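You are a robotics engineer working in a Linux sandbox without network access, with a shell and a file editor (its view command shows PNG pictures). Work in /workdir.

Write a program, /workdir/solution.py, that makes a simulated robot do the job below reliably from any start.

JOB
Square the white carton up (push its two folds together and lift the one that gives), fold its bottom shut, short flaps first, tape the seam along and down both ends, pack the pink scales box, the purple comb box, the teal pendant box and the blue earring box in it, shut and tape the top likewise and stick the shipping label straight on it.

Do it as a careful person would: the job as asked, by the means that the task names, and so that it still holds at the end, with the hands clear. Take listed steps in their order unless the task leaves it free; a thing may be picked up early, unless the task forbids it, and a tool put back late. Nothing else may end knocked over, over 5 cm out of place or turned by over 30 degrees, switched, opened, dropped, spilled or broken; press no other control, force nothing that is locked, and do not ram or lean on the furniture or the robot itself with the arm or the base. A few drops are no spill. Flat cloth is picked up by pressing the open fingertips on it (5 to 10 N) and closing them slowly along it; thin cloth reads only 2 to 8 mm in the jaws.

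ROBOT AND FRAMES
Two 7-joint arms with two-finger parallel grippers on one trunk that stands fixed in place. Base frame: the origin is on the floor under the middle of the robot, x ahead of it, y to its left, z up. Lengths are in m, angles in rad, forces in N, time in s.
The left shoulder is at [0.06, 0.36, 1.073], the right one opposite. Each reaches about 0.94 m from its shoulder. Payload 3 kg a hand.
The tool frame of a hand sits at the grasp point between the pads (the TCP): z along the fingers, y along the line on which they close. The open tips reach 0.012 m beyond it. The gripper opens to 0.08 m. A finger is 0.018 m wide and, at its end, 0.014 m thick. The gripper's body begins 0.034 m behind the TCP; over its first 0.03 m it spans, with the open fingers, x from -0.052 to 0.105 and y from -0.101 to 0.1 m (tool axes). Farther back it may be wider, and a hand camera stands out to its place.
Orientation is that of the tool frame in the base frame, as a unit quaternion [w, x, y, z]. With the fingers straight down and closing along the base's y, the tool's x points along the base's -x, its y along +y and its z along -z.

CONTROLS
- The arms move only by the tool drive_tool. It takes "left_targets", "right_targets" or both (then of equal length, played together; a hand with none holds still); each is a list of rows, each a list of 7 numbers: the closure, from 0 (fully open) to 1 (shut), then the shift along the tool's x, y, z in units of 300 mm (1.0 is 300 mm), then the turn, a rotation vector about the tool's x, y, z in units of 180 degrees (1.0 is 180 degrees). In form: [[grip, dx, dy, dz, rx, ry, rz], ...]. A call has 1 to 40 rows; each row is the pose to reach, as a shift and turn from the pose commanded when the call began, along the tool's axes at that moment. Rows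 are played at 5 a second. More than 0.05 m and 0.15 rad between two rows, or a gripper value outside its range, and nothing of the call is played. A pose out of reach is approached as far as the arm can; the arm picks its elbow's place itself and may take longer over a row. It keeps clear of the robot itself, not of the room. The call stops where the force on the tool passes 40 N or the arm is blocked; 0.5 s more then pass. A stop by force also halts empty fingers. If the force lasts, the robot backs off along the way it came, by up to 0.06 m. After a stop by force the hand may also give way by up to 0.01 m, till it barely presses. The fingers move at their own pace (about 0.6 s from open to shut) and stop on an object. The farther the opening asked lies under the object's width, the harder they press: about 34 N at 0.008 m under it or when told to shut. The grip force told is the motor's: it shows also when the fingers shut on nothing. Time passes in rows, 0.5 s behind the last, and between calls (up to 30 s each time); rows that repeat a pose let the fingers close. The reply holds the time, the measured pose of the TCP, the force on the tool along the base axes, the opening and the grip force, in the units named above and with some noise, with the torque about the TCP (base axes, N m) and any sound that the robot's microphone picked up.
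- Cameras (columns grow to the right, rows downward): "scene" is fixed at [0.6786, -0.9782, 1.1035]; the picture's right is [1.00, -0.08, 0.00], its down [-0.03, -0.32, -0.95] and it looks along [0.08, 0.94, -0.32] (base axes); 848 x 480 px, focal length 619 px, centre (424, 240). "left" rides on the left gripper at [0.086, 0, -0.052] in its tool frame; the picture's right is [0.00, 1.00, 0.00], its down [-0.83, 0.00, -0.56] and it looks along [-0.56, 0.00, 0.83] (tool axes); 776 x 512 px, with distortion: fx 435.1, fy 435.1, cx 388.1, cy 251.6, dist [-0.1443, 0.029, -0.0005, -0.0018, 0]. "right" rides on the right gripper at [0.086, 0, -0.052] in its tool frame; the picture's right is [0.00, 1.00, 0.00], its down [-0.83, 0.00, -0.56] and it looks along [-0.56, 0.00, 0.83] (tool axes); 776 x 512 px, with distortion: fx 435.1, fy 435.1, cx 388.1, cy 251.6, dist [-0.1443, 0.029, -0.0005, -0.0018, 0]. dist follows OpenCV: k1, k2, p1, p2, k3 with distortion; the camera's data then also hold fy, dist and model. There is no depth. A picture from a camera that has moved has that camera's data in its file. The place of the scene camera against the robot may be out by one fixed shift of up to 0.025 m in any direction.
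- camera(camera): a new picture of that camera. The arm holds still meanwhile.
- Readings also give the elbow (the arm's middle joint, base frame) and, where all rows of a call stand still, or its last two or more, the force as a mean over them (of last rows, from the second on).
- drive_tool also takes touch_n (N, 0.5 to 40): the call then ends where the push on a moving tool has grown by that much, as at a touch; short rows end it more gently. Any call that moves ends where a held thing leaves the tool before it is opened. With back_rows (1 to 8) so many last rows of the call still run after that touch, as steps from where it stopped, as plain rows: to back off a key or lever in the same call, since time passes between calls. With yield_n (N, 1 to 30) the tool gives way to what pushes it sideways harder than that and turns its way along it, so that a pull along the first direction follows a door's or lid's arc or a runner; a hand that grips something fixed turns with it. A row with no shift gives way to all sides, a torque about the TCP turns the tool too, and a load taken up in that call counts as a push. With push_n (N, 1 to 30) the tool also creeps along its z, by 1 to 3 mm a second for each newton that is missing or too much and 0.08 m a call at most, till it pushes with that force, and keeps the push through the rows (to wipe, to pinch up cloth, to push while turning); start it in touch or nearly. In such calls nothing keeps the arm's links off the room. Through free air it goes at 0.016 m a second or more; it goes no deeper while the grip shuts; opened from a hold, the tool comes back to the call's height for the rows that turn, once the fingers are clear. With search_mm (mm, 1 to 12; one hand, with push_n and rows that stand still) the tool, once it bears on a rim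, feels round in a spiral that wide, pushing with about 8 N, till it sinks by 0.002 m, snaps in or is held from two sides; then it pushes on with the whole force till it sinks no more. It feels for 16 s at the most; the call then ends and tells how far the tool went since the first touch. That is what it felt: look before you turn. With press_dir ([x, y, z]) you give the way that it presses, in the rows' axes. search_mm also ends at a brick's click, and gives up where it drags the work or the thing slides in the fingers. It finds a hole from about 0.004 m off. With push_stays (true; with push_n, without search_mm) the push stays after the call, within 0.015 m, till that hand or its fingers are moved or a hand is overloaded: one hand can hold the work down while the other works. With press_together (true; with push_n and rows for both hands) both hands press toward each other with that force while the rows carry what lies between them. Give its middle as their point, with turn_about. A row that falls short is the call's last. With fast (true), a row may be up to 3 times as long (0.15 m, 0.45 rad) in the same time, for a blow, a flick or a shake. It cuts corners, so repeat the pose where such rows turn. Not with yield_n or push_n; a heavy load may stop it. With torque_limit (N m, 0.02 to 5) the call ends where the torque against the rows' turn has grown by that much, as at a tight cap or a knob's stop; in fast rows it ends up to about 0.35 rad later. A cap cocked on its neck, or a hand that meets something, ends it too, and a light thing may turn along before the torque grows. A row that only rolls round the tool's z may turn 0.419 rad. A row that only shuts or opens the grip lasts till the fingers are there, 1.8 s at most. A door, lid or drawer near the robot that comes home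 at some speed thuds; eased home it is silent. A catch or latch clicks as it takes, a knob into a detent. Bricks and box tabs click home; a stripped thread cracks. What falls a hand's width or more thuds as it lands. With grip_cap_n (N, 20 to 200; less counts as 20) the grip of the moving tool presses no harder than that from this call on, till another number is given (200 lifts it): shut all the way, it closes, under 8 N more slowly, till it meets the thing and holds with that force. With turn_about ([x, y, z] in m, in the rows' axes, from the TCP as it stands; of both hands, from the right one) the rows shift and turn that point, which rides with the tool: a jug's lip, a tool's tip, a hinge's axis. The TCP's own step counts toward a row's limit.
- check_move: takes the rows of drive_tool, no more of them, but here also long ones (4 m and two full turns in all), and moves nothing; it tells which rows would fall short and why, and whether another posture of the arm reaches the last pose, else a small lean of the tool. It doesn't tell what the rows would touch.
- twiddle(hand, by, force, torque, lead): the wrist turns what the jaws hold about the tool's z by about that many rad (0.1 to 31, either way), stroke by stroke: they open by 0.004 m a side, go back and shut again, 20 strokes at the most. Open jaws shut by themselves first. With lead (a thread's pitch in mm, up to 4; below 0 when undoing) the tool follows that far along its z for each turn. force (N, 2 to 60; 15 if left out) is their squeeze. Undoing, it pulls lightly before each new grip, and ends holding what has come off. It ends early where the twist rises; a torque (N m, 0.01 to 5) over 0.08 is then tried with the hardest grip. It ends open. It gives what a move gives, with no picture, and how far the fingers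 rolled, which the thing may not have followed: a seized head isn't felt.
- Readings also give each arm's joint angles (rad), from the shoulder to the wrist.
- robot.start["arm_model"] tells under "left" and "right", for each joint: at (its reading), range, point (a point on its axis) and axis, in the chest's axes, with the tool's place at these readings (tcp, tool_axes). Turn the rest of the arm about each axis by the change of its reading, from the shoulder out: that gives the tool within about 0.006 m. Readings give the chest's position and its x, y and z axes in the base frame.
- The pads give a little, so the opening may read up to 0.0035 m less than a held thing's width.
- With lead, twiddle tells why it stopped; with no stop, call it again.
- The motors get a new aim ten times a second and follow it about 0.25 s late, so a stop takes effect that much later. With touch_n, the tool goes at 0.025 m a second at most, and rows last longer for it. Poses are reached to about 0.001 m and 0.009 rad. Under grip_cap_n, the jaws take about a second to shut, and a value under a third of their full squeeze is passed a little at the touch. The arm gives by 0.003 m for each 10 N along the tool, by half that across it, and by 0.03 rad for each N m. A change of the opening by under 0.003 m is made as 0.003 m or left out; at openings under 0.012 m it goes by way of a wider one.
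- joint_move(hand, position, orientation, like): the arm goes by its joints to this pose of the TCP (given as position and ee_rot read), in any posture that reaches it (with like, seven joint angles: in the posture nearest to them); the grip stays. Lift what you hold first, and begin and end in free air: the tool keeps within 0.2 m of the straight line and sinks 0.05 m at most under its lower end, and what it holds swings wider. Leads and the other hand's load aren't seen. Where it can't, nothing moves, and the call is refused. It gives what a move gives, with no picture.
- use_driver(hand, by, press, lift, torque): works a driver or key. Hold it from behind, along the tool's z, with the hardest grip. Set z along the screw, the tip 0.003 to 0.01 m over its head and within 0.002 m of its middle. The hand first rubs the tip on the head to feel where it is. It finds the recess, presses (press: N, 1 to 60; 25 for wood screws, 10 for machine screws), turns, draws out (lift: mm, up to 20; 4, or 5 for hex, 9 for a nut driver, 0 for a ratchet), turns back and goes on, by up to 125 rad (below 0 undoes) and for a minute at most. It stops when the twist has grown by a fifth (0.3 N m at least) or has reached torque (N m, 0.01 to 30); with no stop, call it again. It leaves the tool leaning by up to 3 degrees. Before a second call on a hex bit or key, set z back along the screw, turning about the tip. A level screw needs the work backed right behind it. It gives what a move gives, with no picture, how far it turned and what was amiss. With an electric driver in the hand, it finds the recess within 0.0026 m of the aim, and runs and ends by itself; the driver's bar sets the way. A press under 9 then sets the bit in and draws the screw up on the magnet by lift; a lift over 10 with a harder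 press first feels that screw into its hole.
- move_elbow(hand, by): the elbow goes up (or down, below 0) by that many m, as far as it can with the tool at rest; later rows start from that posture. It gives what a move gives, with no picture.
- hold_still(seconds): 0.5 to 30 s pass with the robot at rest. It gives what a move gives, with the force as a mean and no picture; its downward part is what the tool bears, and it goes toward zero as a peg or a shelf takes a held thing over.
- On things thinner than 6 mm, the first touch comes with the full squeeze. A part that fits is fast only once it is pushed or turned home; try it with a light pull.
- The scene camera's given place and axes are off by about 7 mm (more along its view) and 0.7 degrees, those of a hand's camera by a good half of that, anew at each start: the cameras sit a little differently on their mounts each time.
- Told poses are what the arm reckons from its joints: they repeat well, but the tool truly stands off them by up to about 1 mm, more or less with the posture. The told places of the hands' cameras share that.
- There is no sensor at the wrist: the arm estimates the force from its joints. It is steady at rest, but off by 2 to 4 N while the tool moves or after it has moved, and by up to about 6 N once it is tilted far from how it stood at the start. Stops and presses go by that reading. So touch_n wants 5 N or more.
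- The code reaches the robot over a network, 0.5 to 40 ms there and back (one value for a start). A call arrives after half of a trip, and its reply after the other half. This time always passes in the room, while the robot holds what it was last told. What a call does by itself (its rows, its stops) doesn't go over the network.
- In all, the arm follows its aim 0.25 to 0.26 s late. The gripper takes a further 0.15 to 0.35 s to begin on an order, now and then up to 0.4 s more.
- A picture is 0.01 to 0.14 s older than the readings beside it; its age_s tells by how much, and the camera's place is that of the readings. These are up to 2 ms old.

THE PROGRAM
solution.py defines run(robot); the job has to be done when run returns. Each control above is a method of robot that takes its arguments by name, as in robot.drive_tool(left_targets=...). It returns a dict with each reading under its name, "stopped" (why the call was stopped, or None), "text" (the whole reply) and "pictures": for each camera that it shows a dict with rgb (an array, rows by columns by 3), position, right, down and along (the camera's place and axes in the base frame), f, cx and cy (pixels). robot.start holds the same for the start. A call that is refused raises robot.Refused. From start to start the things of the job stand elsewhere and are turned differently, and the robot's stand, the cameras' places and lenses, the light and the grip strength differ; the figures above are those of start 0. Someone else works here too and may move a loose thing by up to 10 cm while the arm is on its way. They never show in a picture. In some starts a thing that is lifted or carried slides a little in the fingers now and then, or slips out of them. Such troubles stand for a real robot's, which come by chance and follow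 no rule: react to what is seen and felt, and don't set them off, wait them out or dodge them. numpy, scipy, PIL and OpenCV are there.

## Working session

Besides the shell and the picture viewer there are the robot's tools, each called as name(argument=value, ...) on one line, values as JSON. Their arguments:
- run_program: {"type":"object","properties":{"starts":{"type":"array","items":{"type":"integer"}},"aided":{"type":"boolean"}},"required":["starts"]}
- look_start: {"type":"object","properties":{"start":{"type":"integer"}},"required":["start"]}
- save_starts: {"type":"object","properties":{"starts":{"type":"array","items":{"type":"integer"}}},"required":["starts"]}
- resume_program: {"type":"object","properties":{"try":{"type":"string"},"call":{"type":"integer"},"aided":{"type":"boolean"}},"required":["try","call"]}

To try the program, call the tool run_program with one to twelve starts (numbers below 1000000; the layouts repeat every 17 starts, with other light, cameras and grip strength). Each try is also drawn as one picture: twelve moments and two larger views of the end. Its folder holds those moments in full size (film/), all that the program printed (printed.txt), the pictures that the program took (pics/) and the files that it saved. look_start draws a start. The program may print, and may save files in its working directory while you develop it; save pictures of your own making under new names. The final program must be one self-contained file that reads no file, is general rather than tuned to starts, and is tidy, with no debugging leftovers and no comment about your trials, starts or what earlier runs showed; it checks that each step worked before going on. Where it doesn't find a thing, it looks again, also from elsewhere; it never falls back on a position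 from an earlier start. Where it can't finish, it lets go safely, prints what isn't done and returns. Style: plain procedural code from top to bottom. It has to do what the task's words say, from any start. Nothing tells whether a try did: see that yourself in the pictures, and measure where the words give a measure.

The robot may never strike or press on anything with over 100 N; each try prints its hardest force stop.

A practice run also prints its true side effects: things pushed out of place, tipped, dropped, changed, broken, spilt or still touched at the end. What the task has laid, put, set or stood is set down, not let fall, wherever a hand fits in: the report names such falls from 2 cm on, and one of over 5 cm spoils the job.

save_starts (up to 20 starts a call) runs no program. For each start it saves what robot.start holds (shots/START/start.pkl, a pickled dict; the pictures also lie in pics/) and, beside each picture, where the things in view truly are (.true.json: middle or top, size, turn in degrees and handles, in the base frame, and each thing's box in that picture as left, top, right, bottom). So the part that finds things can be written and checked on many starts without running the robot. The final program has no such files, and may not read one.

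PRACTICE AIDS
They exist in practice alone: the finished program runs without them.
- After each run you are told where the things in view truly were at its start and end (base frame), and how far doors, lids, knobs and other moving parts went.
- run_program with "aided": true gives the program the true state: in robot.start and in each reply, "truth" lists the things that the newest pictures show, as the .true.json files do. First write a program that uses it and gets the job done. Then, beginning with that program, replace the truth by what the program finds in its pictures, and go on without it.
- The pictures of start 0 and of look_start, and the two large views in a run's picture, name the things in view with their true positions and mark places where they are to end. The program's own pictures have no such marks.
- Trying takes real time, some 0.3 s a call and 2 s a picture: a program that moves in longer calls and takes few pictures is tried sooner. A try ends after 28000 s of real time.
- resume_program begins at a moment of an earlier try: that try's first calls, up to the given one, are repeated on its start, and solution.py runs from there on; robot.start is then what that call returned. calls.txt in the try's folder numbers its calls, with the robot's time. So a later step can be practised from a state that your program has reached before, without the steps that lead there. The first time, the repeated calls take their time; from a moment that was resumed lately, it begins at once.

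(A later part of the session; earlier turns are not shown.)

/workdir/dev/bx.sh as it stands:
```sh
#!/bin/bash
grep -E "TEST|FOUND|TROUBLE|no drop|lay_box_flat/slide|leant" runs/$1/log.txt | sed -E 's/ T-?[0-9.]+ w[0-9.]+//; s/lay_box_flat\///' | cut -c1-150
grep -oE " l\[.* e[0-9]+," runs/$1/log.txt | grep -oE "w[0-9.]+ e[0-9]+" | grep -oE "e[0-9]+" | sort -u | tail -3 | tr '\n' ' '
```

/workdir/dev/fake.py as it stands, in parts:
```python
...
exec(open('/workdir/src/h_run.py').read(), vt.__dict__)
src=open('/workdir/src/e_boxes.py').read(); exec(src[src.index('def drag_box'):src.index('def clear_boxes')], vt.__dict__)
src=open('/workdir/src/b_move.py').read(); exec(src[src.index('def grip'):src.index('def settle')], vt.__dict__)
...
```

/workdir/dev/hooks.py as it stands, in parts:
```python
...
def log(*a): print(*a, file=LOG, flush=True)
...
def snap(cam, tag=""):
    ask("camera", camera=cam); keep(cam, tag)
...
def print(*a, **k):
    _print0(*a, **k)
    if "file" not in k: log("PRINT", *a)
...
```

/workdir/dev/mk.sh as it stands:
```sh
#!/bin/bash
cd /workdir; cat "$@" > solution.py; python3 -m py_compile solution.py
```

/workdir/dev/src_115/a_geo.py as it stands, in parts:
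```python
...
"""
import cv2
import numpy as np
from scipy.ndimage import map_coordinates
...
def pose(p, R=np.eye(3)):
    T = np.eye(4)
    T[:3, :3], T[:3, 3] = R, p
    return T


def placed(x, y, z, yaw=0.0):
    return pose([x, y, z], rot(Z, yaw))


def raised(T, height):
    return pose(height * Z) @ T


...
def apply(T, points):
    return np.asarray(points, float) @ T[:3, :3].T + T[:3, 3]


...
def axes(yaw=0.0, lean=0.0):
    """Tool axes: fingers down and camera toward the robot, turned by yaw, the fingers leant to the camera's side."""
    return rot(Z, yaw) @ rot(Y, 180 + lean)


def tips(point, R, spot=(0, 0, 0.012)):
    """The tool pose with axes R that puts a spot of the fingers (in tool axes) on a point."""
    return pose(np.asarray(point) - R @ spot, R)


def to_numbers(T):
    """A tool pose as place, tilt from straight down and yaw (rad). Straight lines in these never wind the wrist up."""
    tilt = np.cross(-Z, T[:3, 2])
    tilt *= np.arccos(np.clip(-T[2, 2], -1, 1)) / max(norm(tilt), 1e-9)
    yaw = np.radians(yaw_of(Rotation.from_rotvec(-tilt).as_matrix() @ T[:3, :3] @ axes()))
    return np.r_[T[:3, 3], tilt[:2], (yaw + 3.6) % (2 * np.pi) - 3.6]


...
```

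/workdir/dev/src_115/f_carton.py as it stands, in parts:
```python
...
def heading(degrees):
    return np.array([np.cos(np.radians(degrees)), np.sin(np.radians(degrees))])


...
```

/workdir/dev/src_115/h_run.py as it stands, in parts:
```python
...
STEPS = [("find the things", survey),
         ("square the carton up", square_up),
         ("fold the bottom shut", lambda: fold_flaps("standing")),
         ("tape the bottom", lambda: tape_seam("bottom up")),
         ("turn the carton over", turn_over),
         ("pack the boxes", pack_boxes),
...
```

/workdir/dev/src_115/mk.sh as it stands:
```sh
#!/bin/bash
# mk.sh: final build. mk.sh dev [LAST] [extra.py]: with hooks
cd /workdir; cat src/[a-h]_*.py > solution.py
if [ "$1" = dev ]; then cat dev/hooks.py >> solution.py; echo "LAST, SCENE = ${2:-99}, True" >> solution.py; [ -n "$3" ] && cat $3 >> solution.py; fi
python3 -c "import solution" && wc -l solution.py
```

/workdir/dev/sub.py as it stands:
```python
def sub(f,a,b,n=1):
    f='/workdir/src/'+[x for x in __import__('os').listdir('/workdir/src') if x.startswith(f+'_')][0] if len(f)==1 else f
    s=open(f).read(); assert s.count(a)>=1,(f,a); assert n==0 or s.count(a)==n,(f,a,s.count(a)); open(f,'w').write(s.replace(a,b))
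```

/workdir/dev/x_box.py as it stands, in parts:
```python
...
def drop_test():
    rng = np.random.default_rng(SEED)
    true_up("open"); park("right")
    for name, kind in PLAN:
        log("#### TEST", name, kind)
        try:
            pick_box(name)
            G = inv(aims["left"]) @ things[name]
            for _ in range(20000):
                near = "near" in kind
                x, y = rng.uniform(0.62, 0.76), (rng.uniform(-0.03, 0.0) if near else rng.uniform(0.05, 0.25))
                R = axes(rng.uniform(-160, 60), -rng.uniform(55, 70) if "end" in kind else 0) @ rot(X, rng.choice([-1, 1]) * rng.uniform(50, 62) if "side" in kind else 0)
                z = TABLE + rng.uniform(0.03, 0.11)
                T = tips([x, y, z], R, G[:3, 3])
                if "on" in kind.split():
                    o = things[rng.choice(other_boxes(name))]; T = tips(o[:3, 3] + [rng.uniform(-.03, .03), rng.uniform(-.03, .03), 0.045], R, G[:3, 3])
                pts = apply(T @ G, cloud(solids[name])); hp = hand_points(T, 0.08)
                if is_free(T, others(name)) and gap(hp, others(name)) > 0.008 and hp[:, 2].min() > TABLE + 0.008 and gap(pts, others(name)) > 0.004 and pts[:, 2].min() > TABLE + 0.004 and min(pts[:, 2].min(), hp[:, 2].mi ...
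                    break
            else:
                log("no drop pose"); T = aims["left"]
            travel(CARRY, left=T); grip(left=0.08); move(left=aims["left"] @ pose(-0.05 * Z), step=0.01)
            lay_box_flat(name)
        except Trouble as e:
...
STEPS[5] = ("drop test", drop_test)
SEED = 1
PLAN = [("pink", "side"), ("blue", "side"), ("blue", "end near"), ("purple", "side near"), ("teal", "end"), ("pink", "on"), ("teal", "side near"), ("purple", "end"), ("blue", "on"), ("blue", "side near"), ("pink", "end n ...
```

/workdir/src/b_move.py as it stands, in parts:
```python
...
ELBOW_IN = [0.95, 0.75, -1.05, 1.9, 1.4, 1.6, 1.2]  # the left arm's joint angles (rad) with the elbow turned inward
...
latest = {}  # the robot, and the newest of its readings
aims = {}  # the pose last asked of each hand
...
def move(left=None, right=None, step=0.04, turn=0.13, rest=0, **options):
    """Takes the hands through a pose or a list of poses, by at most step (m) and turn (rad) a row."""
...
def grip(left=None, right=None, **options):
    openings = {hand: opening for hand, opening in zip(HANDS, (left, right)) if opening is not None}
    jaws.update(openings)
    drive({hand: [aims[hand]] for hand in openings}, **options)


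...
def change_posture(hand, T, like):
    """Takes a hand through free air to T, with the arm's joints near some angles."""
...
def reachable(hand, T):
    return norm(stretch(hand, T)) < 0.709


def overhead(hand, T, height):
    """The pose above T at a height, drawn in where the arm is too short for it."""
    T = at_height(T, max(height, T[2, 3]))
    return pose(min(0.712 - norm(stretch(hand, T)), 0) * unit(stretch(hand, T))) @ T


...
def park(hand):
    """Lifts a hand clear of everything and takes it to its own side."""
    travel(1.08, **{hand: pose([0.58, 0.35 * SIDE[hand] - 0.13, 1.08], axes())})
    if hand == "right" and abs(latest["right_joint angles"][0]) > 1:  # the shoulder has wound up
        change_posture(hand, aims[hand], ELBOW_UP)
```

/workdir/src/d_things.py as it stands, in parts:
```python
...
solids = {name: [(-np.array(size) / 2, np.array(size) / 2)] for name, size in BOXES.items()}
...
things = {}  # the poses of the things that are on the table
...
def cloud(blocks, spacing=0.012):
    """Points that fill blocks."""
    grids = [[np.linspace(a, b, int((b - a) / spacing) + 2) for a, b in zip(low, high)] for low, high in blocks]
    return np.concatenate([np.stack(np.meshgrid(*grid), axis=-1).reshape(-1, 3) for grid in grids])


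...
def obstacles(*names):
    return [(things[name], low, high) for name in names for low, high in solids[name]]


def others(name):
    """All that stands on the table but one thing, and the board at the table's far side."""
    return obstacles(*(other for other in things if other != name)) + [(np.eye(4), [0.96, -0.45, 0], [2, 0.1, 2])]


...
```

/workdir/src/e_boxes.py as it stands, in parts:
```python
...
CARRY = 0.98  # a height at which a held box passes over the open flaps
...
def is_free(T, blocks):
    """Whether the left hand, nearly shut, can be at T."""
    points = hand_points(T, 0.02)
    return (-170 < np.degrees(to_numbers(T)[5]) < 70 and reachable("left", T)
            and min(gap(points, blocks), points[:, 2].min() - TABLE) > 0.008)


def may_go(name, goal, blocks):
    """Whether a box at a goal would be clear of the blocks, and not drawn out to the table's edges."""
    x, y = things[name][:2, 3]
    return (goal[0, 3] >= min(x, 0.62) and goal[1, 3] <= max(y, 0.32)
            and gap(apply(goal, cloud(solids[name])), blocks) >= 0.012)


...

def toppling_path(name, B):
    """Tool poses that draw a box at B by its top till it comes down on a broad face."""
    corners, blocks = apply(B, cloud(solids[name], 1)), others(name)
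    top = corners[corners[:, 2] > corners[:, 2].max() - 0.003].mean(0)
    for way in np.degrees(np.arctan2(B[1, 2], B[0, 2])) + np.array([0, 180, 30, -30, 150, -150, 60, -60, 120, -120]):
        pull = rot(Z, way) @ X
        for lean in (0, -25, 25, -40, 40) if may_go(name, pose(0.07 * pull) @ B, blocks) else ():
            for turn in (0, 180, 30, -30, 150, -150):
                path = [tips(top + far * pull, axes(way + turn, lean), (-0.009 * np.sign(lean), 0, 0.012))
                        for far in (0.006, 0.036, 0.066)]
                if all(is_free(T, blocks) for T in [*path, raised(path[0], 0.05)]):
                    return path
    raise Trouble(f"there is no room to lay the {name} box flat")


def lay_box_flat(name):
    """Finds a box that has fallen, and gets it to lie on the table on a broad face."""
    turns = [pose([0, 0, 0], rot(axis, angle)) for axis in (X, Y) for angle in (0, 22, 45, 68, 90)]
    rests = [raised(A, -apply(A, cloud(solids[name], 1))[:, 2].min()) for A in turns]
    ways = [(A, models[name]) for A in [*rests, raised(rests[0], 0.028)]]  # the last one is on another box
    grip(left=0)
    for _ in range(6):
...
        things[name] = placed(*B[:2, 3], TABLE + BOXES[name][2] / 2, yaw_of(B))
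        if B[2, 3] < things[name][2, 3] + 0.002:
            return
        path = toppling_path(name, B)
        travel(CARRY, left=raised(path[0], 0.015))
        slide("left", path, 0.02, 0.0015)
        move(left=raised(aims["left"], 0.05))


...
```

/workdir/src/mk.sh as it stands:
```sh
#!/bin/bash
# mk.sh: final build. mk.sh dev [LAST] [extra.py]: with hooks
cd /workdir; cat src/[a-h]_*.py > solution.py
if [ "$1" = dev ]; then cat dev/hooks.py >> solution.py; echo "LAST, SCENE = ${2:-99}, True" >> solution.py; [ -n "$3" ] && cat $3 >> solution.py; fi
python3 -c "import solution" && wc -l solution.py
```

resume_program(try="102_start69", call=207, aided=true)

```text
start 69: the program ran to its end; ended at 912 s after 212 calls; force stops 0; side effects: parcel pendant was dropped, not set down; parcel earring was dropped, not set down; pressed on workroom end with the arm or base; purple comb box was let fall 4 cm into its place; teal pendant box was let fall 20 cm into its place; blue earring box was let fall 7 cm into its place; picture: runs/118_start69/film.png
truly, at the start (base frame, m): white carton middle [0.72, -0.195, 0.742], turned -86.0 degrees; pink scales box middle [0.758, 0.228, 0.756], turned -58.0 degrees; white carton inside top [0.676, -0.198, 0.828], turned -86.0 degrees; purple comb box middle [0.76, 0.058, 0.752], turned -134.0 degrees; teal pendant box middle [0.657, 0.129, 0.754], turned 80.0 degrees; blue earring box middle [0.901, 0.206, 0.755], turned -23.0 degrees; shipping label middle [0.899, 0.033, 0.815], turned -85.0 degrees; white carton back bottom flap middle [0.638, -0.371, 0.752], turned to 0.0 degrees (shut 90.0, open 0.0); white carton front bottom flap middle [0.627, -0.201, 0.742], turned to 0.0 degrees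 (shut 90.0, open 0.0); white carton right bottom flap middle [0.645, -0.406, 0.745], turned to -0.0 degrees (shut 90.0, open 0.0); white carton left bottom flap middle [0.628, -0.166, 0.749], turned to 0.0 degrees (shut 90.0, open 0.0); white carton back wall middle [0.732, -0.364, 0.752], turned to 178.0 degrees (shut 90.0, open 0.0); white carton right wall middle [0.734, -0.4, 0.745], turned to 2.0 degrees (shut 90.0, open 0.0); white carton left wall middle [0.718, -0.16, 0.749], turned to 2.0 degrees (shut 90.0, open 0.0); white carton back top flap middle [0.826, -0.358, 0.752], turned to 0.0 degrees (shut 90.0, open 0.0); white carton right top flap middle [0.824, -0.393, 0.745], turned to -0.0 degrees (shut 90.0, open 0.0)
truly, at the end (base frame, m): 
truly, parts that move: white carton back bottom flap turns from 90 (shut) to 0 (open) degrees: 0 at the start, 0 to 90.2 on the way, 90.2 at the end; white carton front bottom flap turns from 90 (shut) to 0 (open) degrees: 0 at the start, 0 to 90.2 on the way, 90.2 at the end; white carton right bottom flap turns from 90 (shut) to 0 (open) degrees: -0 at the start, -0 to -0 on the way, -0 at the end; white carton left bottom flap turns from 90 (shut) to 0 (open) degrees: 0 at the start, 0 to 90.6 on the way, 90.6 at the end; white carton back wall turns from 90 (shut) to 0 (open) degrees: 178 at the start, 88.1 to 178 on the way, 88.1 at the end; white carton right wall turns from 90 (shut) to 0 (open) degrees: 2 at the start, 2 to 91.9 on the way, 91.9 at the end; white carton left wall turns from 90 (shut) to 0 (open) degrees: 2 at the start, 2 to 91.9 on the way, 91.9 at the end; white carton back top flap turns from 90 (shut) to 0 (open) degrees: 0 at the start, 0 to 0.5 on the way, 0.5 at the end
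TROUBLE teal end the arm stopped: stopped in row 11 (left hand): the arm was blocked (upper arm on something outside); the commanded pose is now the measured one
TROUBLE pink on the arm stopped: stopped in row 4 (left hand): the arm was blocked (upper arm on something outside); the commanded pose is now the measured one
TROUBLE teal side near the arm stopped: stopped in row 15 (left hand): the arm was blocked (upper arm on something outside); the commanded pose is now the measured one
TROUBLE purple end the arm stopped: stopped in row 19 (left hand): the arm was blocked (upper arm on something outside); the commanded pose is now the measured one
TROUBLE blue on the arm stopped: stopped in row 19 (left hand): the arm was blocked; the commanded pose is now the measured one
TROUBLE blue side near the arm stopped: stopped in row 19 (left hand): the arm was blocked; the commanded pose is now the measured one
TROUBLE pink end near the arm stopped: stopped in row 3 (left hand): the arm was blocked; the commanded pose is now the measured one
```

```bash
cd /workdir && dev/bx.sh 118_start69
```

```text
#### TEST pink side
FOUND pink box [0.642 0.213 0.768] tilt 90 xz 0.00 ([0.644, 0.212, 0.767], 3.0, 90)
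250 t537 slide:227 l[643, 219, 807] F[1, 2, -1] e24,129 TOUCH
251 t540 slide:230 l[639, 280, 809] F[2, 1, 5] e26,130
FOUND pink box [0.639 0.242 0.768] tilt 90 xz 0.00 ([0.641, 0.242, 0.767], 3.0, 90)
260 t567 slide:227 l[639, 248, 807] F[0, 2, 0] e26,130 TOUCH
261 t569 slide:230 l[635, 308, 805] F[0, -1, -2] e28,130
FOUND pink box [0.636 0.277 0.756] tilt 0 xz 0.00 None
#### TEST blue side
FOUND blue box [0.646 0.061 0.755] tilt 0 xz 0.00 None
#### TEST blue end near
FOUND blue box [ 0.668 -0.018  0.77 ] tilt 45 xz -0.71 None
337 t738 slide:227 l[665, -20, 817] F[0, 1, 0] e22,123 TOUCH
338 t741 slide:230 l[639, 34, 816] F[-1, 0, -2] e24,126
FOUND blue box [ 0.656 -0.012  0.755] tilt 0 xz 0.00 None
#### TEST purple side near
FOUND purple box [ 0.742 -0.024  0.752] tilt 0 xz 0.00 None
#### TEST teal end
381 t839 drop_test/travel:219 l[772, 139, 978] F[0, 1, -1] e45,115 the left upper arm leant on something, up to 219 N hardest press of base, trunk or 
TROUBLE the arm stopped: stopped in row 11 (left hand): the arm was blocked (upper arm on something outside); the commanded pose is now the measured o
PRINT TROUBLE teal end the arm stopped: stopped in row 11 (left hand): the arm was blocked (upper arm on something outside); the commanded pose is now
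#### TEST pink on
384 t841 locate/travel:219 l[764, 144, 980] F[0, 1, -2] e46,115 the left upper arm leant on something, up to 30 N hardest press of base, trunk or arm 
TROUBLE the arm stopped: stopped in row 4 (left hand): the arm was blocked (upper arm on something outside); the commanded pose is now the measured on
PRINT TROUBLE pink on the arm stopped: stopped in row 4 (left hand): the arm was blocked (upper arm on something outside); the commanded pose is now t
385 t842 drop_test/grip:171 l[764, 144, 980] F[0, 1, -2] e46,115 the left upper arm leant on something, up to 7 N hardest press of base, trunk or arm 
#### TEST teal side near
387 t846 locate/travel:219 l[739, 169, 980] F[1, 1, 0] e46,118 the left upper arm leant on something, up to 25 N hardest press of base, trunk or arm s
395 t862 drop_test/travel:219 l[745, 77, 980] F[-2, 0, 0] e46,114 the left upper arm leant on something, up to 15 N hardest press of base, trunk or ar
TROUBLE the arm stopped: stopped in row 15 (left hand): the arm was blocked (upper arm on something outside); the commanded pose is now the measured o
PRINT TROUBLE teal side near the arm stopped: stopped in row 15 (left hand): the arm was blocked (upper arm on something outside); the commanded pose 
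#### TEST purple end
401 t878 hover/travel:219 l[657, -9, 980] F[1, 0, -3] e46,113 the left upper arm leant on something, up to 21 N hardest press of base, trunk or arm so
TROUBLE the arm stopped: stopped in row 19 (left hand): the arm was blocked (upper arm on something outside); the commanded pose is now the measured o
PRINT TROUBLE purple end the arm stopped: stopped in row 19 (left hand): the arm was blocked (upper arm on something outside); the commanded pose is n
402 t879 drop_test/grip:171 l[657, -9, 980] F[1, 0, -3] e46,113 the left upper arm leant on something, up to 4 N hardest press of base, trunk or arm s
#### TEST blue on
407 t893 hover/travel:219 l[651, -13, 979] F[1, 2, -2] e46,113 the left upper arm leant on something, up to 11 N hardest press of base, trunk or arm s
TROUBLE the arm stopped: stopped in row 19 (left hand): the arm was blocked; the commanded pose is now the measured one
PRINT TROUBLE blue on the arm stopped: stopped in row 19 (left hand): the arm was blocked; the commanded pose is now the measured one
#### TEST blue side near
413 t909 hover/travel:219 l[651, -12, 980] F[0, 1, 0] e46,113 the left upper arm leant on something, up to 12 N hardest press of base, trunk or arm so
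TROUBLE the arm stopped: stopped in row 19 (left hand): the arm was blocked; the commanded pose is now the measured one
PRINT TROUBLE blue side near the arm stopped: stopped in row 19 (left hand): the arm was blocked; the commanded pose is now the measured one
#### TEST pink end near
416 t912 locate/travel:219 l[650, -12, 980] F[0, 1, -1] e46,113 the left upper arm leant on something, up to 28 N hardest press of base, trunk or arm 
TROUBLE the arm stopped: stopped in row 3 (left hand): the arm was blocked; the commanded pose is now the measured one
PRINT TROUBLE pink end near the arm stopped: stopped in row 3 (left hand): the arm was blocked; the commanded pose is now the measured one
e45 e46 e6 
```

```bash
cd /workdir && grep -B12 "^381 " runs/118_start69/log.txt | grep -v "pic v\|see " | cut -c1-170; tail -5 runs/118_start69/log.txt | cut -c1-200; cat dev/kin.py | head -60; cat dev/el.py | head -40
```

```text
375 t822 pick_box/grip:171 l[740, 168, 980] F[0, 0, -1] T0.05 w66.4 e24,128
376 t827 hover/travel:219 l[811, 176, 801] F[-1, 0, -4] T-0.11 w66.4 e26,114
     = C[.646 -.053 .792] y0.0 t90 Bb=90 lw=92; purple[.746 -.023 .752] y-179.0 t0; blue[.654 -.01 .755] y-95.0 t0
378 t828 drop_test/pick_box:752 l[812, 176, 791] F[1, -1, -3] T0.09 w66.4 e26,114
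379 t831 drop_test/pick_box:753 l[813, 176, 756] F[0, 0, 0] T-0.05 w66.4 e26,111
380 t832 pick_box/grip:171 l[813, 177, 756] F[0, 0, 0] T-0.07 w49.0 e26,111
381 t839 drop_test/travel:219 l[772, 139, 978] F[0, 1, -1] T-0.06 w49.0 e45,115 the left upper arm leant on something, up to 219 N hardest press of base, trunk or arm so 
417 t912 drop_test/grip:171 l[650, -12, 980] F[0, 1, -1] T-0.07 w79.7 e46,113 hardest press of base, trunk or arm so far: 205 N stops so far: 7
     = C[.646 -.053 .792] y0.0 t90 Bb=90 fb=90 lw=92
   pic v058_left_trouble
   pic v059_scene_end
DONE real 449
import numpy as np, pickle
from scipy.spatial.transform import Rotation as Rot
ST=pickle.load(open('/workdir/shots/0/start.pkl','rb')); AM=ST['arm_model']; CH=np.array([0,0,1.073])
def rod(a,t):
    K=np.array([[0,-a[2],a[1]],[a[2],0,-a[0]],[-a[1],a[0],0]]); return np.eye(3)+np.sin(t)*K+(1-np.cos(t))*K@K
M={h:dict(at=np.array(m['at']),rng=np.array(m['range']),pt=np.array(m['point'])+CH,ax=np.array([np.array(a)/np.linalg.norm(a) for a in m['axis']]),tcp=np.array(m['tcp'])+CH,R=Rot.from_matrix(np.array(m['tool_axes']).T).as_matrix()) for h,m in AM.items()}
def fk(h,q):
    m=M[h]; R=np.eye(3); t=np.zeros(3); P=[];A=[]
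    for i in range(7):
        P.append(R@m['pt'][i]+t); A.append(R@m['ax'][i])
        Ri=rod(m['ax'][i],q[i]-m['at'][i]); t=t+R@(m['pt'][i]-Ri@m['pt'][i]); R=R@Ri
    T=np.eye(4); T[:3,:3]=R@m['R']; T[:3,3]=R@m['tcp']+t
    return T,np.array(P),np.array(A)
def ik(h,T,q,it=60,mid=0.0):
    m=M[h]; q=np.array(q,float); lo,hi=m['rng'].T
    for k in range(it):
        F,P,A=fk(h,q)
        e=np.r_[T[:3,3]-F[:3,3],0.3*Rot.from_matrix(T[:3,:3]@F[:3,:3].T).as_rotvec()]
        if np.linalg.norm(e)<2e-4 and k>2: break
        J=np.vstack([np.cross(A,F[:3,3]-P).T,0.3*A.T])
        n=np.linalg.norm(e); e2=e*min(1,0.08/max(n,1e-9))
        w=np.ones(7)
        for _ in range(3):
            Jw=J*w; Ji=Jw.T@np.linalg.inv(Jw@Jw.T+1e-4*np.eye(6)); dq=w*(Ji@e2)
            bad=((q+dq<lo)|(q+dq>hi))&(w>0)
            if not bad.any(): break
            w[bad]=0
        s=(q-(lo+hi)/2)/((hi-lo)/2); g=-mid*s**5
        dq+=g-np.linalg.pinv(J,1e-3)@(J@g)
        q=np.clip(q+dq,lo,hi)
    return q,np.linalg.norm(e)
def between(A,B,s):
    w=Rot.from_matrix(A[:3,:3].T@B[:3,:3]).as_rotvec(); T=np.eye(4)
    T[:3,3]=A[:3,3]+s*(B[:3,3]-A[:3,3]); T[:3,:3]=A[:3,:3]@Rot.from_rotvec(s*w).as_matrix(); return T
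def follow(h,Ts,q=None,verbose=True):
    q=M[h]['at'] if q is None else q; out=[]
    for T in Ts:
        A=fk(h,q)[0]; worst=0
        n=int(max(np.linalg.norm(A[:3,3]-T[:3,3])/0.05,Rot.from_matrix(A[:3,:3].T@T[:3,:3]).magnitude()/0.2))+1
        for i in range(n):
            q,e=ik(h,between(A,T,(i+1)/n),q,25,0.15); worst=max(worst,e)
        lo,hi=M[h]['rng'].T
        if verbose: print(h,np.round(T[:3,3],3),'err %.3f worst %.3f'%(e,worst),np.round(q,2),'margin %.2f j%d'%(np.minimum(q-lo,hi-q).min(),np.minimum(q-lo,hi-q).argmin()+1))
        out.append((q,e))
    return out
if __name__=='__main__':
    print(fk('left',[0.298, 0.862, 0.077, 1.127, -0.065, 1.159, 0.374])[0])
    print(fk('right',[0.485, 0.585, -0.239, 1.733, -0.358, 0.215, 0.656])[0])
import sys; sys.path.insert(0,'/workdir')
from solution import *
import kin
from scipy.optimize import minimize
print(kin.M['left']['rng'])
def elbow(q):
    T,P,A=kin.fk('left',q); return P[3]
q0=np.array(kin.M['left']['at']); print(elbow(q0))
def family(T,q):
    # walk the null space
    out=[]
    for sgn in (1,-1):
        qq=q.copy(); prev=None
        for k in range(40):
            F,P,A=kin.fk('left',qq); J=np.vstack([np.cross(A,F[:3,3]-P).T,A.T]); n=np.linalg.svd(J)[2][-1]
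            if prev is None: n=n*sgn
            elif n@prev<0: n=-n
            prev=n; qq,e=kin.ik('left',T,qq+0.06*n,30,0)
            if e>1e-3: break
            out.append(qq.copy())
    return out
if __name__=='__main__':
  for name,T in (('look hi',pose([0.645,0.142,1.08],axes(90,85))),('look',pose([0.645,0.142,0.93],axes(90,85))),('fold',pose([0.645,0.03,1.0],axes(90,8))),('park',pose([0.58,0.22,1.08],axes()))):
    q=kin.follow('left',[T],verbose=False)[0][0]; print(name)
    fam=sorted(family(T,q),key=lambda q:q[0])
    lo,hi=kin.M['left']['rng'].T
    for q in fam[::5]: print('  ',q.round(2),elbow(q).round(2),'%.2f'%np.minimum(q-lo,hi-q).min())
```

```bash
cd /workdir && cat > dev/x_el.py <<'E'

def el_test():
    park("right")
    for x, y in ((0.62, 0.0), (0.78, 0.02), (0.8, 0.22), (0.62, 0.24)):
        for lean in (-40, -25, 25, 40):
            out = []
            for yaw in range(-165, 70, 33):
                T = tips([x, y, 0.9], axes(yaw, lean))
                if not (reachable("left", T) and -170 < np.degrees(to_numbers(T)[5]) < 70): out.append("  -    "); continue
                home = pose([0.7, 0.12, 0.98], axes())
                try:
                    if latest["left_elbow"][1] > 0.3:
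                        change_posture("left", pose([0.645, 0.142, 1.08], axes(90, 85)), ELBOW_IN); move(left=pose([0.645, 0.142, 0.95], axes(90, 85)))
                    move(left=[overhead("left", aims["left"], CARRY), home]); e0 = latest["left_elbow"][1]
                    move(left=[overhead("left", T, CARRY), T])
                    out.append("%2.0f>%2.0f  " % (e0 * 100, latest["left_elbow"][1] * 100))
                except Trouble as e:
                    out.append("T%2.0f    " % (latest["left_elbow"][1] * 100))
            log("MAP", x, y, "%3d" % lean, *out)
STEPS[0] = ("elbow test", el_test)
E
src/mk.sh dev 1 dev/x_el.py
```

```text
1637 solution.py
```

run_program(starts=[77], aided=true)

```text
start 77: the program ran to its end; ended at 769 s after 194 calls; force stops 0; side effects: none; picture: runs/119_start77/film.png
truly, at the start (base frame, m): white carton middle [0.725, -0.065, 0.742], turned -90.0 degrees; pink scales box middle [0.586, 0.123, 0.756], turned 176.0 degrees; white carton inside top [0.68, -0.065, 0.828], turned -90.0 degrees; purple comb box middle [0.718, 0.169, 0.752], turned 80.0 degrees; teal pendant box middle [0.59, 0.364, 0.754], turned -85.0 degrees; blue earring box middle [0.723, 0.354, 0.755], turned 147.0 degrees; shipping label middle [0.83, 0.17, 0.815], turned -90.0 degrees; white carton back bottom flap middle [0.631, -0.235, 0.752], turned to 0.0 degrees (shut 90.0, open 0.0); white carton front bottom flap middle [0.631, -0.065, 0.742], turned to 0.0 degrees (shut 90.0, open 0.0); white carton left bottom flap middle [0.635, -0.03, 0.749], turned to 0.0 degrees (shut 90.0, open 0.0); white carton right bottom flap middle [0.635, -0.27, 0.745], turned to -0.0 degrees (shut 90.0, open 0.0); white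 carton back wall middle [0.725, -0.235, 0.752], turned to 178.0 degrees (shut 90.0, open 0.0); white carton left wall middle [0.725, -0.03, 0.749], turned to 2.0 degrees (shut 90.0, open 0.0); white carton right wall middle [0.725, -0.27, 0.745], turned to 2.0 degrees (shut 90.0, open 0.0); white carton back top flap middle [0.819, -0.235, 0.752], turned to 0.0 degrees (shut 90.0, open 0.0); white carton front top flap middle [0.819, -0.065, 0.742], turned to 0.0 degrees (shut 90.0, open 0.0)
truly, at the end (base frame, m): white carton middle [0.725, -0.065, 0.742], turned -90.0 degrees; pink scales box middle [0.586, 0.123, 0.756], turned 176.0 degrees; white carton inside top [0.68, -0.065, 0.828], turned -90.0 degrees; purple comb box middle [0.718, 0.169, 0.752], turned 80.0 degrees; teal pendant box middle [0.59, 0.364, 0.754], turned -85.0 degrees; blue earring box middle [0.723, 0.354, 0.755], turned 147.0 degrees; shipping label middle [0.83, 0.17, 0.815], turned -90.0 degrees; label feeder middle [0.856, 0.17, 0.777], turned -90.0 degrees; white carton left bottom flap middle [0.635, -0.03, 0.749], turned to 0.0 degrees (shut 90.0, open 0.0); white carton left wall middle [0.725, -0.03, 0.749], turned to 2.0 degrees (shut 90.0, open 0.0); white carton front bottom flap middle [0.631, -0.065, 0.742], turned to 0.0 degrees (shut 90.0, open 0.0); teal tape gun middle [0.734, -0.476, 0.769], turned 2.0 degrees; white carton left top flap middle [0.815, -0.03, 0.749], turned to 0.0 degrees (shut 90.0, open 0.0); white carton right bottom flap middle [0.635, -0.27, 0.745], turned to -0.0 degrees (shut 90.0, open 0.0); white carton front top flap middle [0.819, -0.065, 0.742], turned to 0.0 degrees (shut 90.0, open 0.0); white carton back bottom flap middle [0.631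, -0.235, 0.752], turned to 0.0 degrees (shut 90.0, open 0.0)
truly, parts that move: white carton back bottom flap turns from 90 (shut) to 0 (open) degrees: 0 at the start, 0 to 0 on the way, 0 at the end; white carton front bottom flap turns from 90 (shut) to 0 (open) degrees: 0 at the start, 0 to 0 on the way, 0 at the end; white carton left bottom flap turns from 90 (shut) to 0 (open) degrees: 0 at the start, 0 to 0 on the way, 0 at the end; white carton right bottom flap turns from 90 (shut) to 0 (open) degrees: -0 at the start, -0 to -0 on the way, -0 at the end; white carton back wall turns from 90 (shut) to 0 (open) degrees: 178 at the start, 178 to 178 on the way, 178 at the end; white carton left wall turns from 90 (shut) to 0 (open) degrees: 2 at the start, 2 to 2 on the way, 2 at the end; white carton right wall turns from 90 (shut) to 0 (open) degrees: 2 at the start, 2 to 2 on the way, 2 at the end; white carton back top flap turns from 90 (shut) to 0 (open) degrees: 0 at the start, 0 to 0 on the way, 0 at the end
```

```bash
cd /workdir && python3 -c "print(list(range(-165,70,33)))"; grep MAP runs/119_start77/log.txt; grep -c leant runs/119_start77/log.txt
```

```text
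[-165, -132, -99, -66, -33, 0, 33, 66]
MAP 0.62 0.0 -40 15>20   16>20   16>20   16>19   16>16   16> 8   16> 4   16> 4  
MAP 0.62 0.0 -25 17>19   16>20   16>19   17>19   17>16   16>11   16> 7   17> 6  
MAP 0.62 0.0  25 17>17   17>13   17>12   17>12   17>14   17>15   17>15   17>15  
MAP 0.62 0.0  40 17>13   17>11   17>10     -       -       -     17>17   17>17  
MAP 0.78 0.02 -40   -       -     17>24   17>20   17>16   17>10   17> 8     -    
MAP 0.78 0.02 -25   -       -     17>22   17>19   17>16   17>12   17>11     -    
MAP 0.78 0.02  25 17>17   17>15     -       -       -       -       -       -    
MAP 0.78 0.02  40 17>14   17>13     -       -       -       -       -       -    
MAP 0.8 0.22 -40   -       -     17>31   15>26   16>22   16>17   16>10   16>11  
MAP 0.8 0.22 -25   -       -     16>28   16>25   16>21   16>17   16>13   16>14  
MAP 0.8 0.22  25 16>22   16>19   16>19     -       -       -       -     16>27  
MAP 0.8 0.22  40 16>21   16>15   16>17     -       -       -       -       -    
MAP 0.62 0.24 -40 16>27   16>28   16>28   16>27   16>25   17>28   16> 9   16> 5  
MAP 0.62 0.24 -25 16>26   16>27   16>27   16>26   16>25   16>21   17>13   17> 8  
MAP 0.62 0.24  25 17>26   17>22   17>19   17>17   16>18   17>19   16>20   17>20  
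MAP 0.62 0.24  40 16>18   17>16   16>14   16>15   16>17   16>21   17>23   16>23  
0
```

```bash
cd /workdir && PYTHONPATH=dev python3 - <<'E'
from sub import sub
sub('e', "for lean in (0, -25, 25, -40, 40) if may_go", "for lean in (-25, 25, -40, 40, 0) if may_go")
sub('e', "for far in (0.006, 0.036, 0.066)]", "for far in (0.007, 0.037, 0.067)]")
sub('/workdir/dev/x_box.py', 'and T[1, 2] < 0.3:', 'and T[1, 2] < 0.3 and T[0, 2] > 0.05:')
sub('/workdir/dev/x_box.py', 'SEED = 1', 'SEED = 2')
import re
s=open('dev/x_box.py').read()
s=re.sub(r'PLAN = .*', 'PLAN = [("pink", "side"), ("teal", "end"), ("purple", "side near"), ("pink", "on"), ("teal", "side near"), ("purple", "end"), ("blue", "on"), ("blue", "side near"), ("pink", "end near"), ("blue", "end"), ("purple", "on"), ("purple", "side")]', s)
s=s.replace('grip(left=0.08); snap("left", "trouble")','grip(left=0.08); snap("left", "trouble"); assert "blocked" not in str(e)')
open('dev/x_box.py','w').write(s)
E
src/mk.sh dev 6 dev/x_box.py
```

```text
1651 solution.py
```

resume_program(try="102_start69", call=207, aided=true)

```text
start 69: the program crashed; ended at 560 s after 55 calls; force stops 0; side effects: parcel pendant was dropped, not set down; pink scales box was let fall 3 cm into its place; teal pendant box was let fall 8 cm into its place; picture: runs/120_start69/film.png
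truly, at the start (base frame, m): white carton middle [0.72, -0.195, 0.742], turned -86.0 degrees; pink scales box middle [0.758, 0.228, 0.756], turned -58.0 degrees; white carton inside top [0.676, -0.198, 0.828], turned -86.0 degrees; purple comb box middle [0.76, 0.058, 0.752], turned -134.0 degrees; teal pendant box middle [0.657, 0.129, 0.754], turned 80.0 degrees; blue earring box middle [0.901, 0.206, 0.755], turned -23.0 degrees; shipping label middle [0.899, 0.033, 0.815], turned -85.0 degrees; white carton back bottom flap middle [0.638, -0.371, 0.752], turned to 0.0 degrees (shut 90.0, open 0.0); white carton front bottom flap middle [0.627, -0.201, 0.742], turned to 0.0 degrees (shut 90.0, open 0.0); white carton right bottom flap middle [0.645, -0.406, 0.745], turned to -0.0 degrees (shut 90.0, open 0.0); white carton left bottom flap middle [0.628, -0.166, 0.749], turned to 0.0 degrees (shut 90.0, open 0.0); white carton back wall middle [0.732, -0.364, 0.752], turned to 178.0 degrees (shut 90.0, open 0.0); white carton right wall middle [0.734, -0.4, 0.745], turned to 2.0 degrees (shut 90.0, open 0.0); white carton left wall middle [0.718, -0.16, 0.749], turned to 2.0 degrees (shut 90.0, open 0.0); white carton back top flap middle [0.826, -0.358, 0.752], turned to 0.0 degrees (shut 90.0, open 0.0); white carton right top flap middle [0.824, -0.393, 0.745], turned to -0.0 degrees (shut 90.0, open 0.0)
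truly, at the end (base frame, m): white carton middle [0.646, -0.052, 0.792], turned 1.0 degrees; pink scales box middle [0.661, 0.041, 0.756], turned -100.0 degrees; purple comb box middle [0.76, 0.058, 0.752], turned -134.0 degrees; teal pendant box middle [0.665, 0.141, 0.754], turned 105.0 degrees; shipping label middle [0.899, 0.033, 0.815], turned -85.0 degrees; white carton front top flap middle [0.646, -0.052, 0.886], turned to 0.8 degrees (shut 90.0, open 0.0); white carton front bottom flap middle [0.646, -0.095, 0.742], turned to 90.2 degrees (shut 90.0, open 0.0); white carton back top flap middle [0.642, -0.225, 0.886], turned to 0.5 degrees (shut 90.0, open 0.0); label feeder middle [0.925, 0.036, 0.777], turned -85.0 degrees; white carton right top flap middle [0.766, -0.138, 0.882], turned to 0.0 degrees (shut 90.0, open 0.0); white carton right wall middle [0.766, -0.138, 0.792], turned to 91.9 degrees (shut 90.0, open 0.0); white carton left bottom flap middle [0.565, -0.141, 0.746], turned to 90.6 degrees (shut 90.0, open 0.0); white carton left top flap middle [0.522, -0.14, 0.882], turned to 0.1 degrees (shut 90.0, open 0.0); white carton left wall middle [0.522, -0.14, 0.792], turned to 91.9 degrees (shut 90.0, open 0.0); white carton back wall middle [0.642, -0.225, 0.792], turned to 88.1 degrees (shut 90.0, open 0.0); white carton back bottom flap middle [0.641, -0.182, 0.742], turned to 90.2 degrees (shut 90.0, open 0.0)
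truly, parts that move: white carton back bottom flap turns from 90 (shut) to 0 (open) degrees: 0 at the start, 0 to 90.2 on the way, 90.2 at the end; white carton front bottom flap turns from 90 (shut) to 0 (open) degrees: 0 at the start, 0 to 90.2 on the way, 90.2 at the end; white carton right bottom flap turns from 90 (shut) to 0 (open) degrees: -0 at the start, -0 to -0 on the way, -0 at the end; white carton left bottom flap turns from 90 (shut) to 0 (open) degrees: 0 at the start, 0 to 90.6 on the way, 90.6 at the end; white carton back wall turns from 90 (shut) to 0 (open) degrees: 178 at the start, 88.1 to 178 on the way, 88.1 at the end; white carton right wall turns from 90 (shut) to 0 (open) degrees: 2 at the start, 2 to 91.9 on the way, 91.9 at the end; white carton left wall turns from 90 (shut) to 0 (open) degrees: 2 at the start, 2 to 91.9 on the way, 91.9 at the end; white carton back top flap turns from 90 (shut) to 0 (open) degrees: 0 at the start, 0 to 0.5 on the way, 0.5 at the end
TROUBLE pink side there is no room to lay the pink box flat
TROUBLE teal end the arm stopped: stopped in row 4 (left hand): the arm was blocked; the commanded pose is now the measured one
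Traceback (most recent call last):
  File "solution.py", line 1645, in drop_test
    travel(CARRY, left=T); grip(left=0.08); move(left=aims["left"] @ pose(-0.05 * Z), step=0.01)
                                            ~~~~^^^^^^^^^^^^^^^^^^^^^^^^^^^^^^^^^^^^^^^^^^^^^^^^
  File "solution.py", line 161, in move
    return drive({hand: path + path[-1:] * rest for hand, path in paths.items()}, **options)
  File "solution.py", line 147, in drive
    raise Trouble(f"the arm stopped: {stop or 'a pose is out of reach'}")
<run_path>.Trouble: the arm stopped: stopped in row 4 (left hand): the arm was blocked; the commanded pose is now the measured one

During handling of the above exception, another exception occurred:

Traceback (most recent call last):
  File "solution.py", line 1605, in run
    step()
    ~~~~^^
  File "solution.py", line 1648, in drop_test
    log("TROUBLE", e); print("TROUBLE", name, kind, e); grip(left=0.08); snap("left", "trouble"); assert "blocked" not in str(e)
                                                                                                         ^^^^^^^^^^^^^^^^^^^^^^^
AssertionError
```

```bash
cd /workdir && dev/bx.sh 120_start69
```

```text
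#### TEST pink side
FOUND pink box [0.661 0.057 0.774] tilt 22 xz -0.37 ([0.664, 0.057, 0.772], -101.0, 19)
TROUBLE there is no room to lay the pink box flat
PRINT TROUBLE pink side there is no room to lay the pink box flat
#### TEST teal end
260 t559 drop_test:1645 l[649, 200, 839] F[-1, 2, -1] e43,128 the left forearm leant on something, up to 11 N stops so far: 1 stopped in row 4 (left h
TROUBLE the arm stopped: stopped in row 4 (left hand): the arm was blocked; the commanded pose is now the measured one
PRINT TROUBLE teal end the arm stopped: stopped in row 4 (left hand): the arm was blocked; the commanded pose is now the measured one
261 t560 drop_test/grip:171 l[649, 200, 840] F[0, 2, -1] e43,128 the left forearm leant on something, up to 6 N stops so far: 1
e31 e34 e43 
```

```bash
cd /workdir && PYTHONPATH=dev python3 - <<'E'
from sub import sub
import re
s=open('src/e_boxes.py').read()
a=s.index('def toppling_path'); b=s.index('def lay_box_flat')
s=s[:a]+'''def toppling_path(name, B):
    """Tool poses that draw a box at B by its top till it comes down on a broad face, or None."""
    corners, blocks = apply(B, cloud(solids[name], 1)), others(name)
    top = corners[corners[:, 2] > corners[:, 2].max() - 0.003].mean(0)
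    ways = np.degrees(np.arctan2(B[1, 2], B[0, 2])) + np.array([0, 180, 30, -30, 150, -150, 60, -60, 120, -120, 90, -90])
    ways = [way for spared in (blocks, obstacles("carton", "label"))  # at need, it shoves another box along
            for way in ways if may_go(name, pose(0.07 * heading(way)) @ B, spared)]
    for way, lean, turn in product(ways, (-25, 25, -40, 40, 0), (0, 180, 30, -30, 150, -150)):
        path = [tips(top + far * heading(way), axes(way + turn, lean), (-0.009 * np.sign(lean), 0, 0.012))
                for far in (0.007, 0.037, 0.067)]
        if all(is_free(T, blocks) for T in [*path, raised(path[0], 0.05)]):
            return path
    return None


'''+s[b:]
open('src/e_boxes.py','w').write(s)
sub('e','''        if B[2, 3] < things[name][2, 3] + 0.002:
            return
        path = toppling_path(name, B)
''','''        path = B[2, 3] > things[name][2, 3] + 0.002 and toppling_path(name, B)
        if not path:
            return
''')
sub('a','import cv2\n','from itertools import product\n\nimport cv2\n')
sub('/workdir/dev/x_box.py', 'and T[0, 2] > 0.05:', 'and T[0, 2] > (0.72 if "end" in kind else 0.05) and (y < 0.16 or T[1, 2] > -0.2):')
E
grep -n -A3 "def heading" src/*.py; grep -n "heading(" src/*.py | cut -c1-160; awk 'length>120' src/*.py
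```

```text
src/f_carton.py:71:def heading(degrees):
src/f_carton.py-72-    return np.array([np.cos(np.radians(degrees)), np.sin(np.radians(degrees))])
src/f_carton.py-73-
src/f_carton.py-74-
src/e_boxes.py:138:            for way in ways if may_go(name, pose(0.07 * heading(way)) @ B, spared)]
src/e_boxes.py:140:        path = [tips(top + far * heading(way), axes(way + turn, lean), (-0.009 * np.sign(lean), 0, 0.012))
src/f_carton.py:71:def heading(degrees):
src/f_carton.py:82:        return at_folds(F, corner + left * heading(long) + [slack, 0],
src/f_carton.py:83:                        corner + (right + 2 * half - 0.41) * heading(180 - short) - [slack, 0],
src/f_carton.py:90:        left = np.array([half - 0.106, 0.009]) + 0.225 * heading(slope)
src/f_carton.py:91:        return at_folds(F, left, left + (0.1775 + slack) * heading(slope + 90), (85, 85), (0, 0))
src/f_carton.py:218:        y, z = [0.0868, 0.001] + radius * heading(90 + angle) + (0.0108 + off) * heading(angle)
src/g_tape.py:147:            return end * (free - latest["right_wrist_torque"][1]) / (heading(slant) @ [0.19, 0.035])
    ways = np.degrees(np.arctan2(B[1, 2], B[0, 2])) + np.array([0, 180, 30, -30, 150, -150, 60, -60, 120, -120, 90, -90])
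```

```bash
cd /workdir && python3 - <<'E'
s=open('src/e_boxes.py').read()
a=s.index('    ways = np.degrees(np.arctan2(B[1, 2]'); b=s.index('        if all(is_free(T, blocks) for T in [*path, raised')
s=s[:a]+'''    facing = np.degrees(np.arctan2(B[1, 2], B[0, 2]))
    pulls = [placed(*top, facing + turn) for turn in (0, 180, 30, -30, 150, -150, 60, -60, 120, -120, 90, -90)]
    pulls = [P for spared in (blocks, obstacles("carton", "label"))  # at need, it shoves another box along
             for P in pulls if may_go(name, pose(0.07 * P[:3, 0]) @ B, spared)]
    for P, lean, yaw in product(pulls, (-25, 25, -40, 40, 0), (0, 180, 30, -30, 150, -150)):
        path = [P @ tips(x * X, axes(yaw, lean), (-0.009 * np.sign(lean), 0, 0.012)) for x in (0.007, 0.037, 0.067)]
'''+s[b:]
open('src/e_boxes.py','w').write(s)
E
awk 'length>120' src/*.py; src/mk.sh dev 6 dev/x_box.py
```

```text
1653 solution.py
```

resume_program(try="102_start69", call=207, aided=true)

```text
start 69: the program crashed; ended at 746 s after 112 calls; force stops 0; side effects: parcel pendant was dropped, not set down; pink scales box was let fall 3 cm into its place; teal pendant box was let fall 5 cm into its place; picture: runs/121_start69/film.png
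truly, at the start (base frame, m): white carton middle [0.72, -0.195, 0.742], turned -86.0 degrees; pink scales box middle [0.758, 0.228, 0.756], turned -58.0 degrees; white carton inside top [0.676, -0.198, 0.828], turned -86.0 degrees; purple comb box middle [0.76, 0.058, 0.752], turned -134.0 degrees; teal pendant box middle [0.657, 0.129, 0.754], turned 80.0 degrees; blue earring box middle [0.901, 0.206, 0.755], turned -23.0 degrees; shipping label middle [0.899, 0.033, 0.815], turned -85.0 degrees; white carton back bottom flap middle [0.638, -0.371, 0.752], turned to 0.0 degrees (shut 90.0, open 0.0); white carton front bottom flap middle [0.627, -0.201, 0.742], turned to 0.0 degrees (shut 90.0, open 0.0); white carton right bottom flap middle [0.645, -0.406, 0.745], turned to -0.0 degrees (shut 90.0, open 0.0); white carton left bottom flap middle [0.628, -0.166, 0.749], turned to 0.0 degrees (shut 90.0, open 0.0); white carton back wall middle [0.732, -0.364, 0.752], turned to 178.0 degrees (shut 90.0, open 0.0); white carton right wall middle [0.734, -0.4, 0.745], turned to 2.0 degrees (shut 90.0, open 0.0); white carton left wall middle [0.718, -0.16, 0.749], turned to 2.0 degrees (shut 90.0, open 0.0); white carton back top flap middle [0.826, -0.358, 0.752], turned to 0.0 degrees (shut 90.0, open 0.0); white carton right top flap middle [0.824, -0.393, 0.745], turned to -0.0 degrees (shut 90.0, open 0.0)
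truly, at the end (base frame, m): white carton middle [0.646, -0.052, 0.792], turned 1.0 degrees; purple comb box middle [0.76, 0.058, 0.752], turned -134.0 degrees; teal pendant box middle [0.766, 0.155, 0.754], turned -162.0 degrees; blue earring box middle [0.901, 0.206, 0.755], turned -23.0 degrees; shipping label middle [0.899, 0.033, 0.815], turned -85.0 degrees; white carton front top flap middle [0.646, -0.052, 0.886], turned to 0.8 degrees (shut 90.0, open 0.0); white carton right top flap middle [0.766, -0.138, 0.882], turned to 0.0 degrees (shut 90.0, open 0.0); label feeder middle [0.925, 0.036, 0.777], turned -85.0 degrees; white carton right wall middle [0.766, -0.138, 0.792], turned to 91.9 degrees (shut 90.0, open 0.0); white carton left top flap middle [0.522, -0.14, 0.882], turned to 0.1 degrees (shut 90.0, open 0.0); white carton back top flap middle [0.642, -0.225, 0.886], turned to 0.5 degrees (shut 90.0, open 0.0); white carton left bottom flap middle [0.565, -0.141, 0.746], turned to 90.6 degrees (shut 90.0, open 0.0); white carton left wall middle [0.522, -0.14, 0.792], turned to 91.9 degrees (shut 90.0, open 0.0); white carton back bottom flap middle [0.641, -0.182, 0.742], turned to 90.2 degrees (shut 90.0, open 0.0); white carton back wall middle [0.642, -0.225, 0.792], turned to 88.1 degrees (shut 90.0, open 0.0); teal tape gun middle [0.839, -0.617, 0.769], turned -22.0 degrees
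truly, parts that move: white carton back bottom flap turns from 90 (shut) to 0 (open) degrees: 0 at the start, 0 to 90.2 on the way, 90.2 at the end; white carton front bottom flap turns from 90 (shut) to 0 (open) degrees: 0 at the start, 0 to 90.2 on the way, 90.2 at the end; white carton right bottom flap turns from 90 (shut) to 0 (open) degrees: -0 at the start, -0 to -0 on the way, -0 at the end; white carton left bottom flap turns from 90 (shut) to 0 (open) degrees: 0 at the start, 0 to 90.6 on the way, 90.6 at the end; white carton back wall turns from 90 (shut) to 0 (open) degrees: 178 at the start, 88.1 to 178 on the way, 88.1 at the end; white carton right wall turns from 90 (shut) to 0 (open) degrees: 2 at the start, 2 to 91.9 on the way, 91.9 at the end; white carton left wall turns from 90 (shut) to 0 (open) degrees: 2 at the start, 2 to 91.9 on the way, 91.9 at the end; white carton back top flap turns from 90 (shut) to 0 (open) degrees: 0 at the start, 0 to 0.5 on the way, 0.5 at the end
TROUBLE teal end the arm stopped: stopped in row 3 (left hand): the arm was blocked; the commanded pose is now the measured one
Traceback (most recent call last):
  File "solution.py", line 1648, in drop_test
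    lay_box_flat(name)
    ~~~~~~~~~~~~^^^^^^
  File "solution.py", line 730, in lay_box_flat
    B = find_fallen(f"{name} box", "left", ((0.58, 0.05), (0.58, 0.24), (0.7, 0.12)), (0.72, 0.15, TABLE), ways)
  File "solution.py", line 1624, in find_fallen
    B = _fd0(title, *a); t = D["T"].get(NAMES.get(title.split()[0]))
  File "solution.py", line 472, in find_fallen
    travel(LOOKOUT[hand], **{hand: pose([x, y, LOOKOUT[hand]], axes())})
    ~~~~~~^^^^^^^^^^^^^^^^^^^^^^^^^^^^^^^^^^^^^^^^^^^^^^^^^^^^^^^^^^^^^^
  File "solution.py", line 221, in travel
    move(**{hand: [overhead(hand, aims[hand], height), overhead(hand, goal, height), goal]
    ~~~~^^^^^^^^^^^^^^^^^^^^^^^^^^^^^^^^^^^^^^^^^^^^^^^^^^^^^^^^^^^^^^^^^^^^^^^^^^^^^^^^^^
  File "solution.py", line 163, in move
    return drive({hand: path + path[-1:] * rest for hand, path in paths.items()}, **options)
  File "solution.py", line 149, in drive
    raise Trouble(f"the arm stopped: {stop or 'a pose is out of reach'}")
<run_path>.Trouble: the arm stopped: stopped in row 3 (left hand): the arm was blocked; the commanded pose is now the measured one

During handling of the above exception, another exception occurred:

Traceback (most recent call last):
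  File "solution.py", line 1607, in run
    step()
    ~~~~^^
  File "solution.py", line 1650, in drop_test
    log("TROUBLE", e); print("TROUBLE", name, kind, e); grip(left=0.08); snap("left", "trouble"); assert "blocked" not in str(e)
                                                                                                         ^^^^^^^^^^^^^^^^^^^^^^^
AssertionError
```

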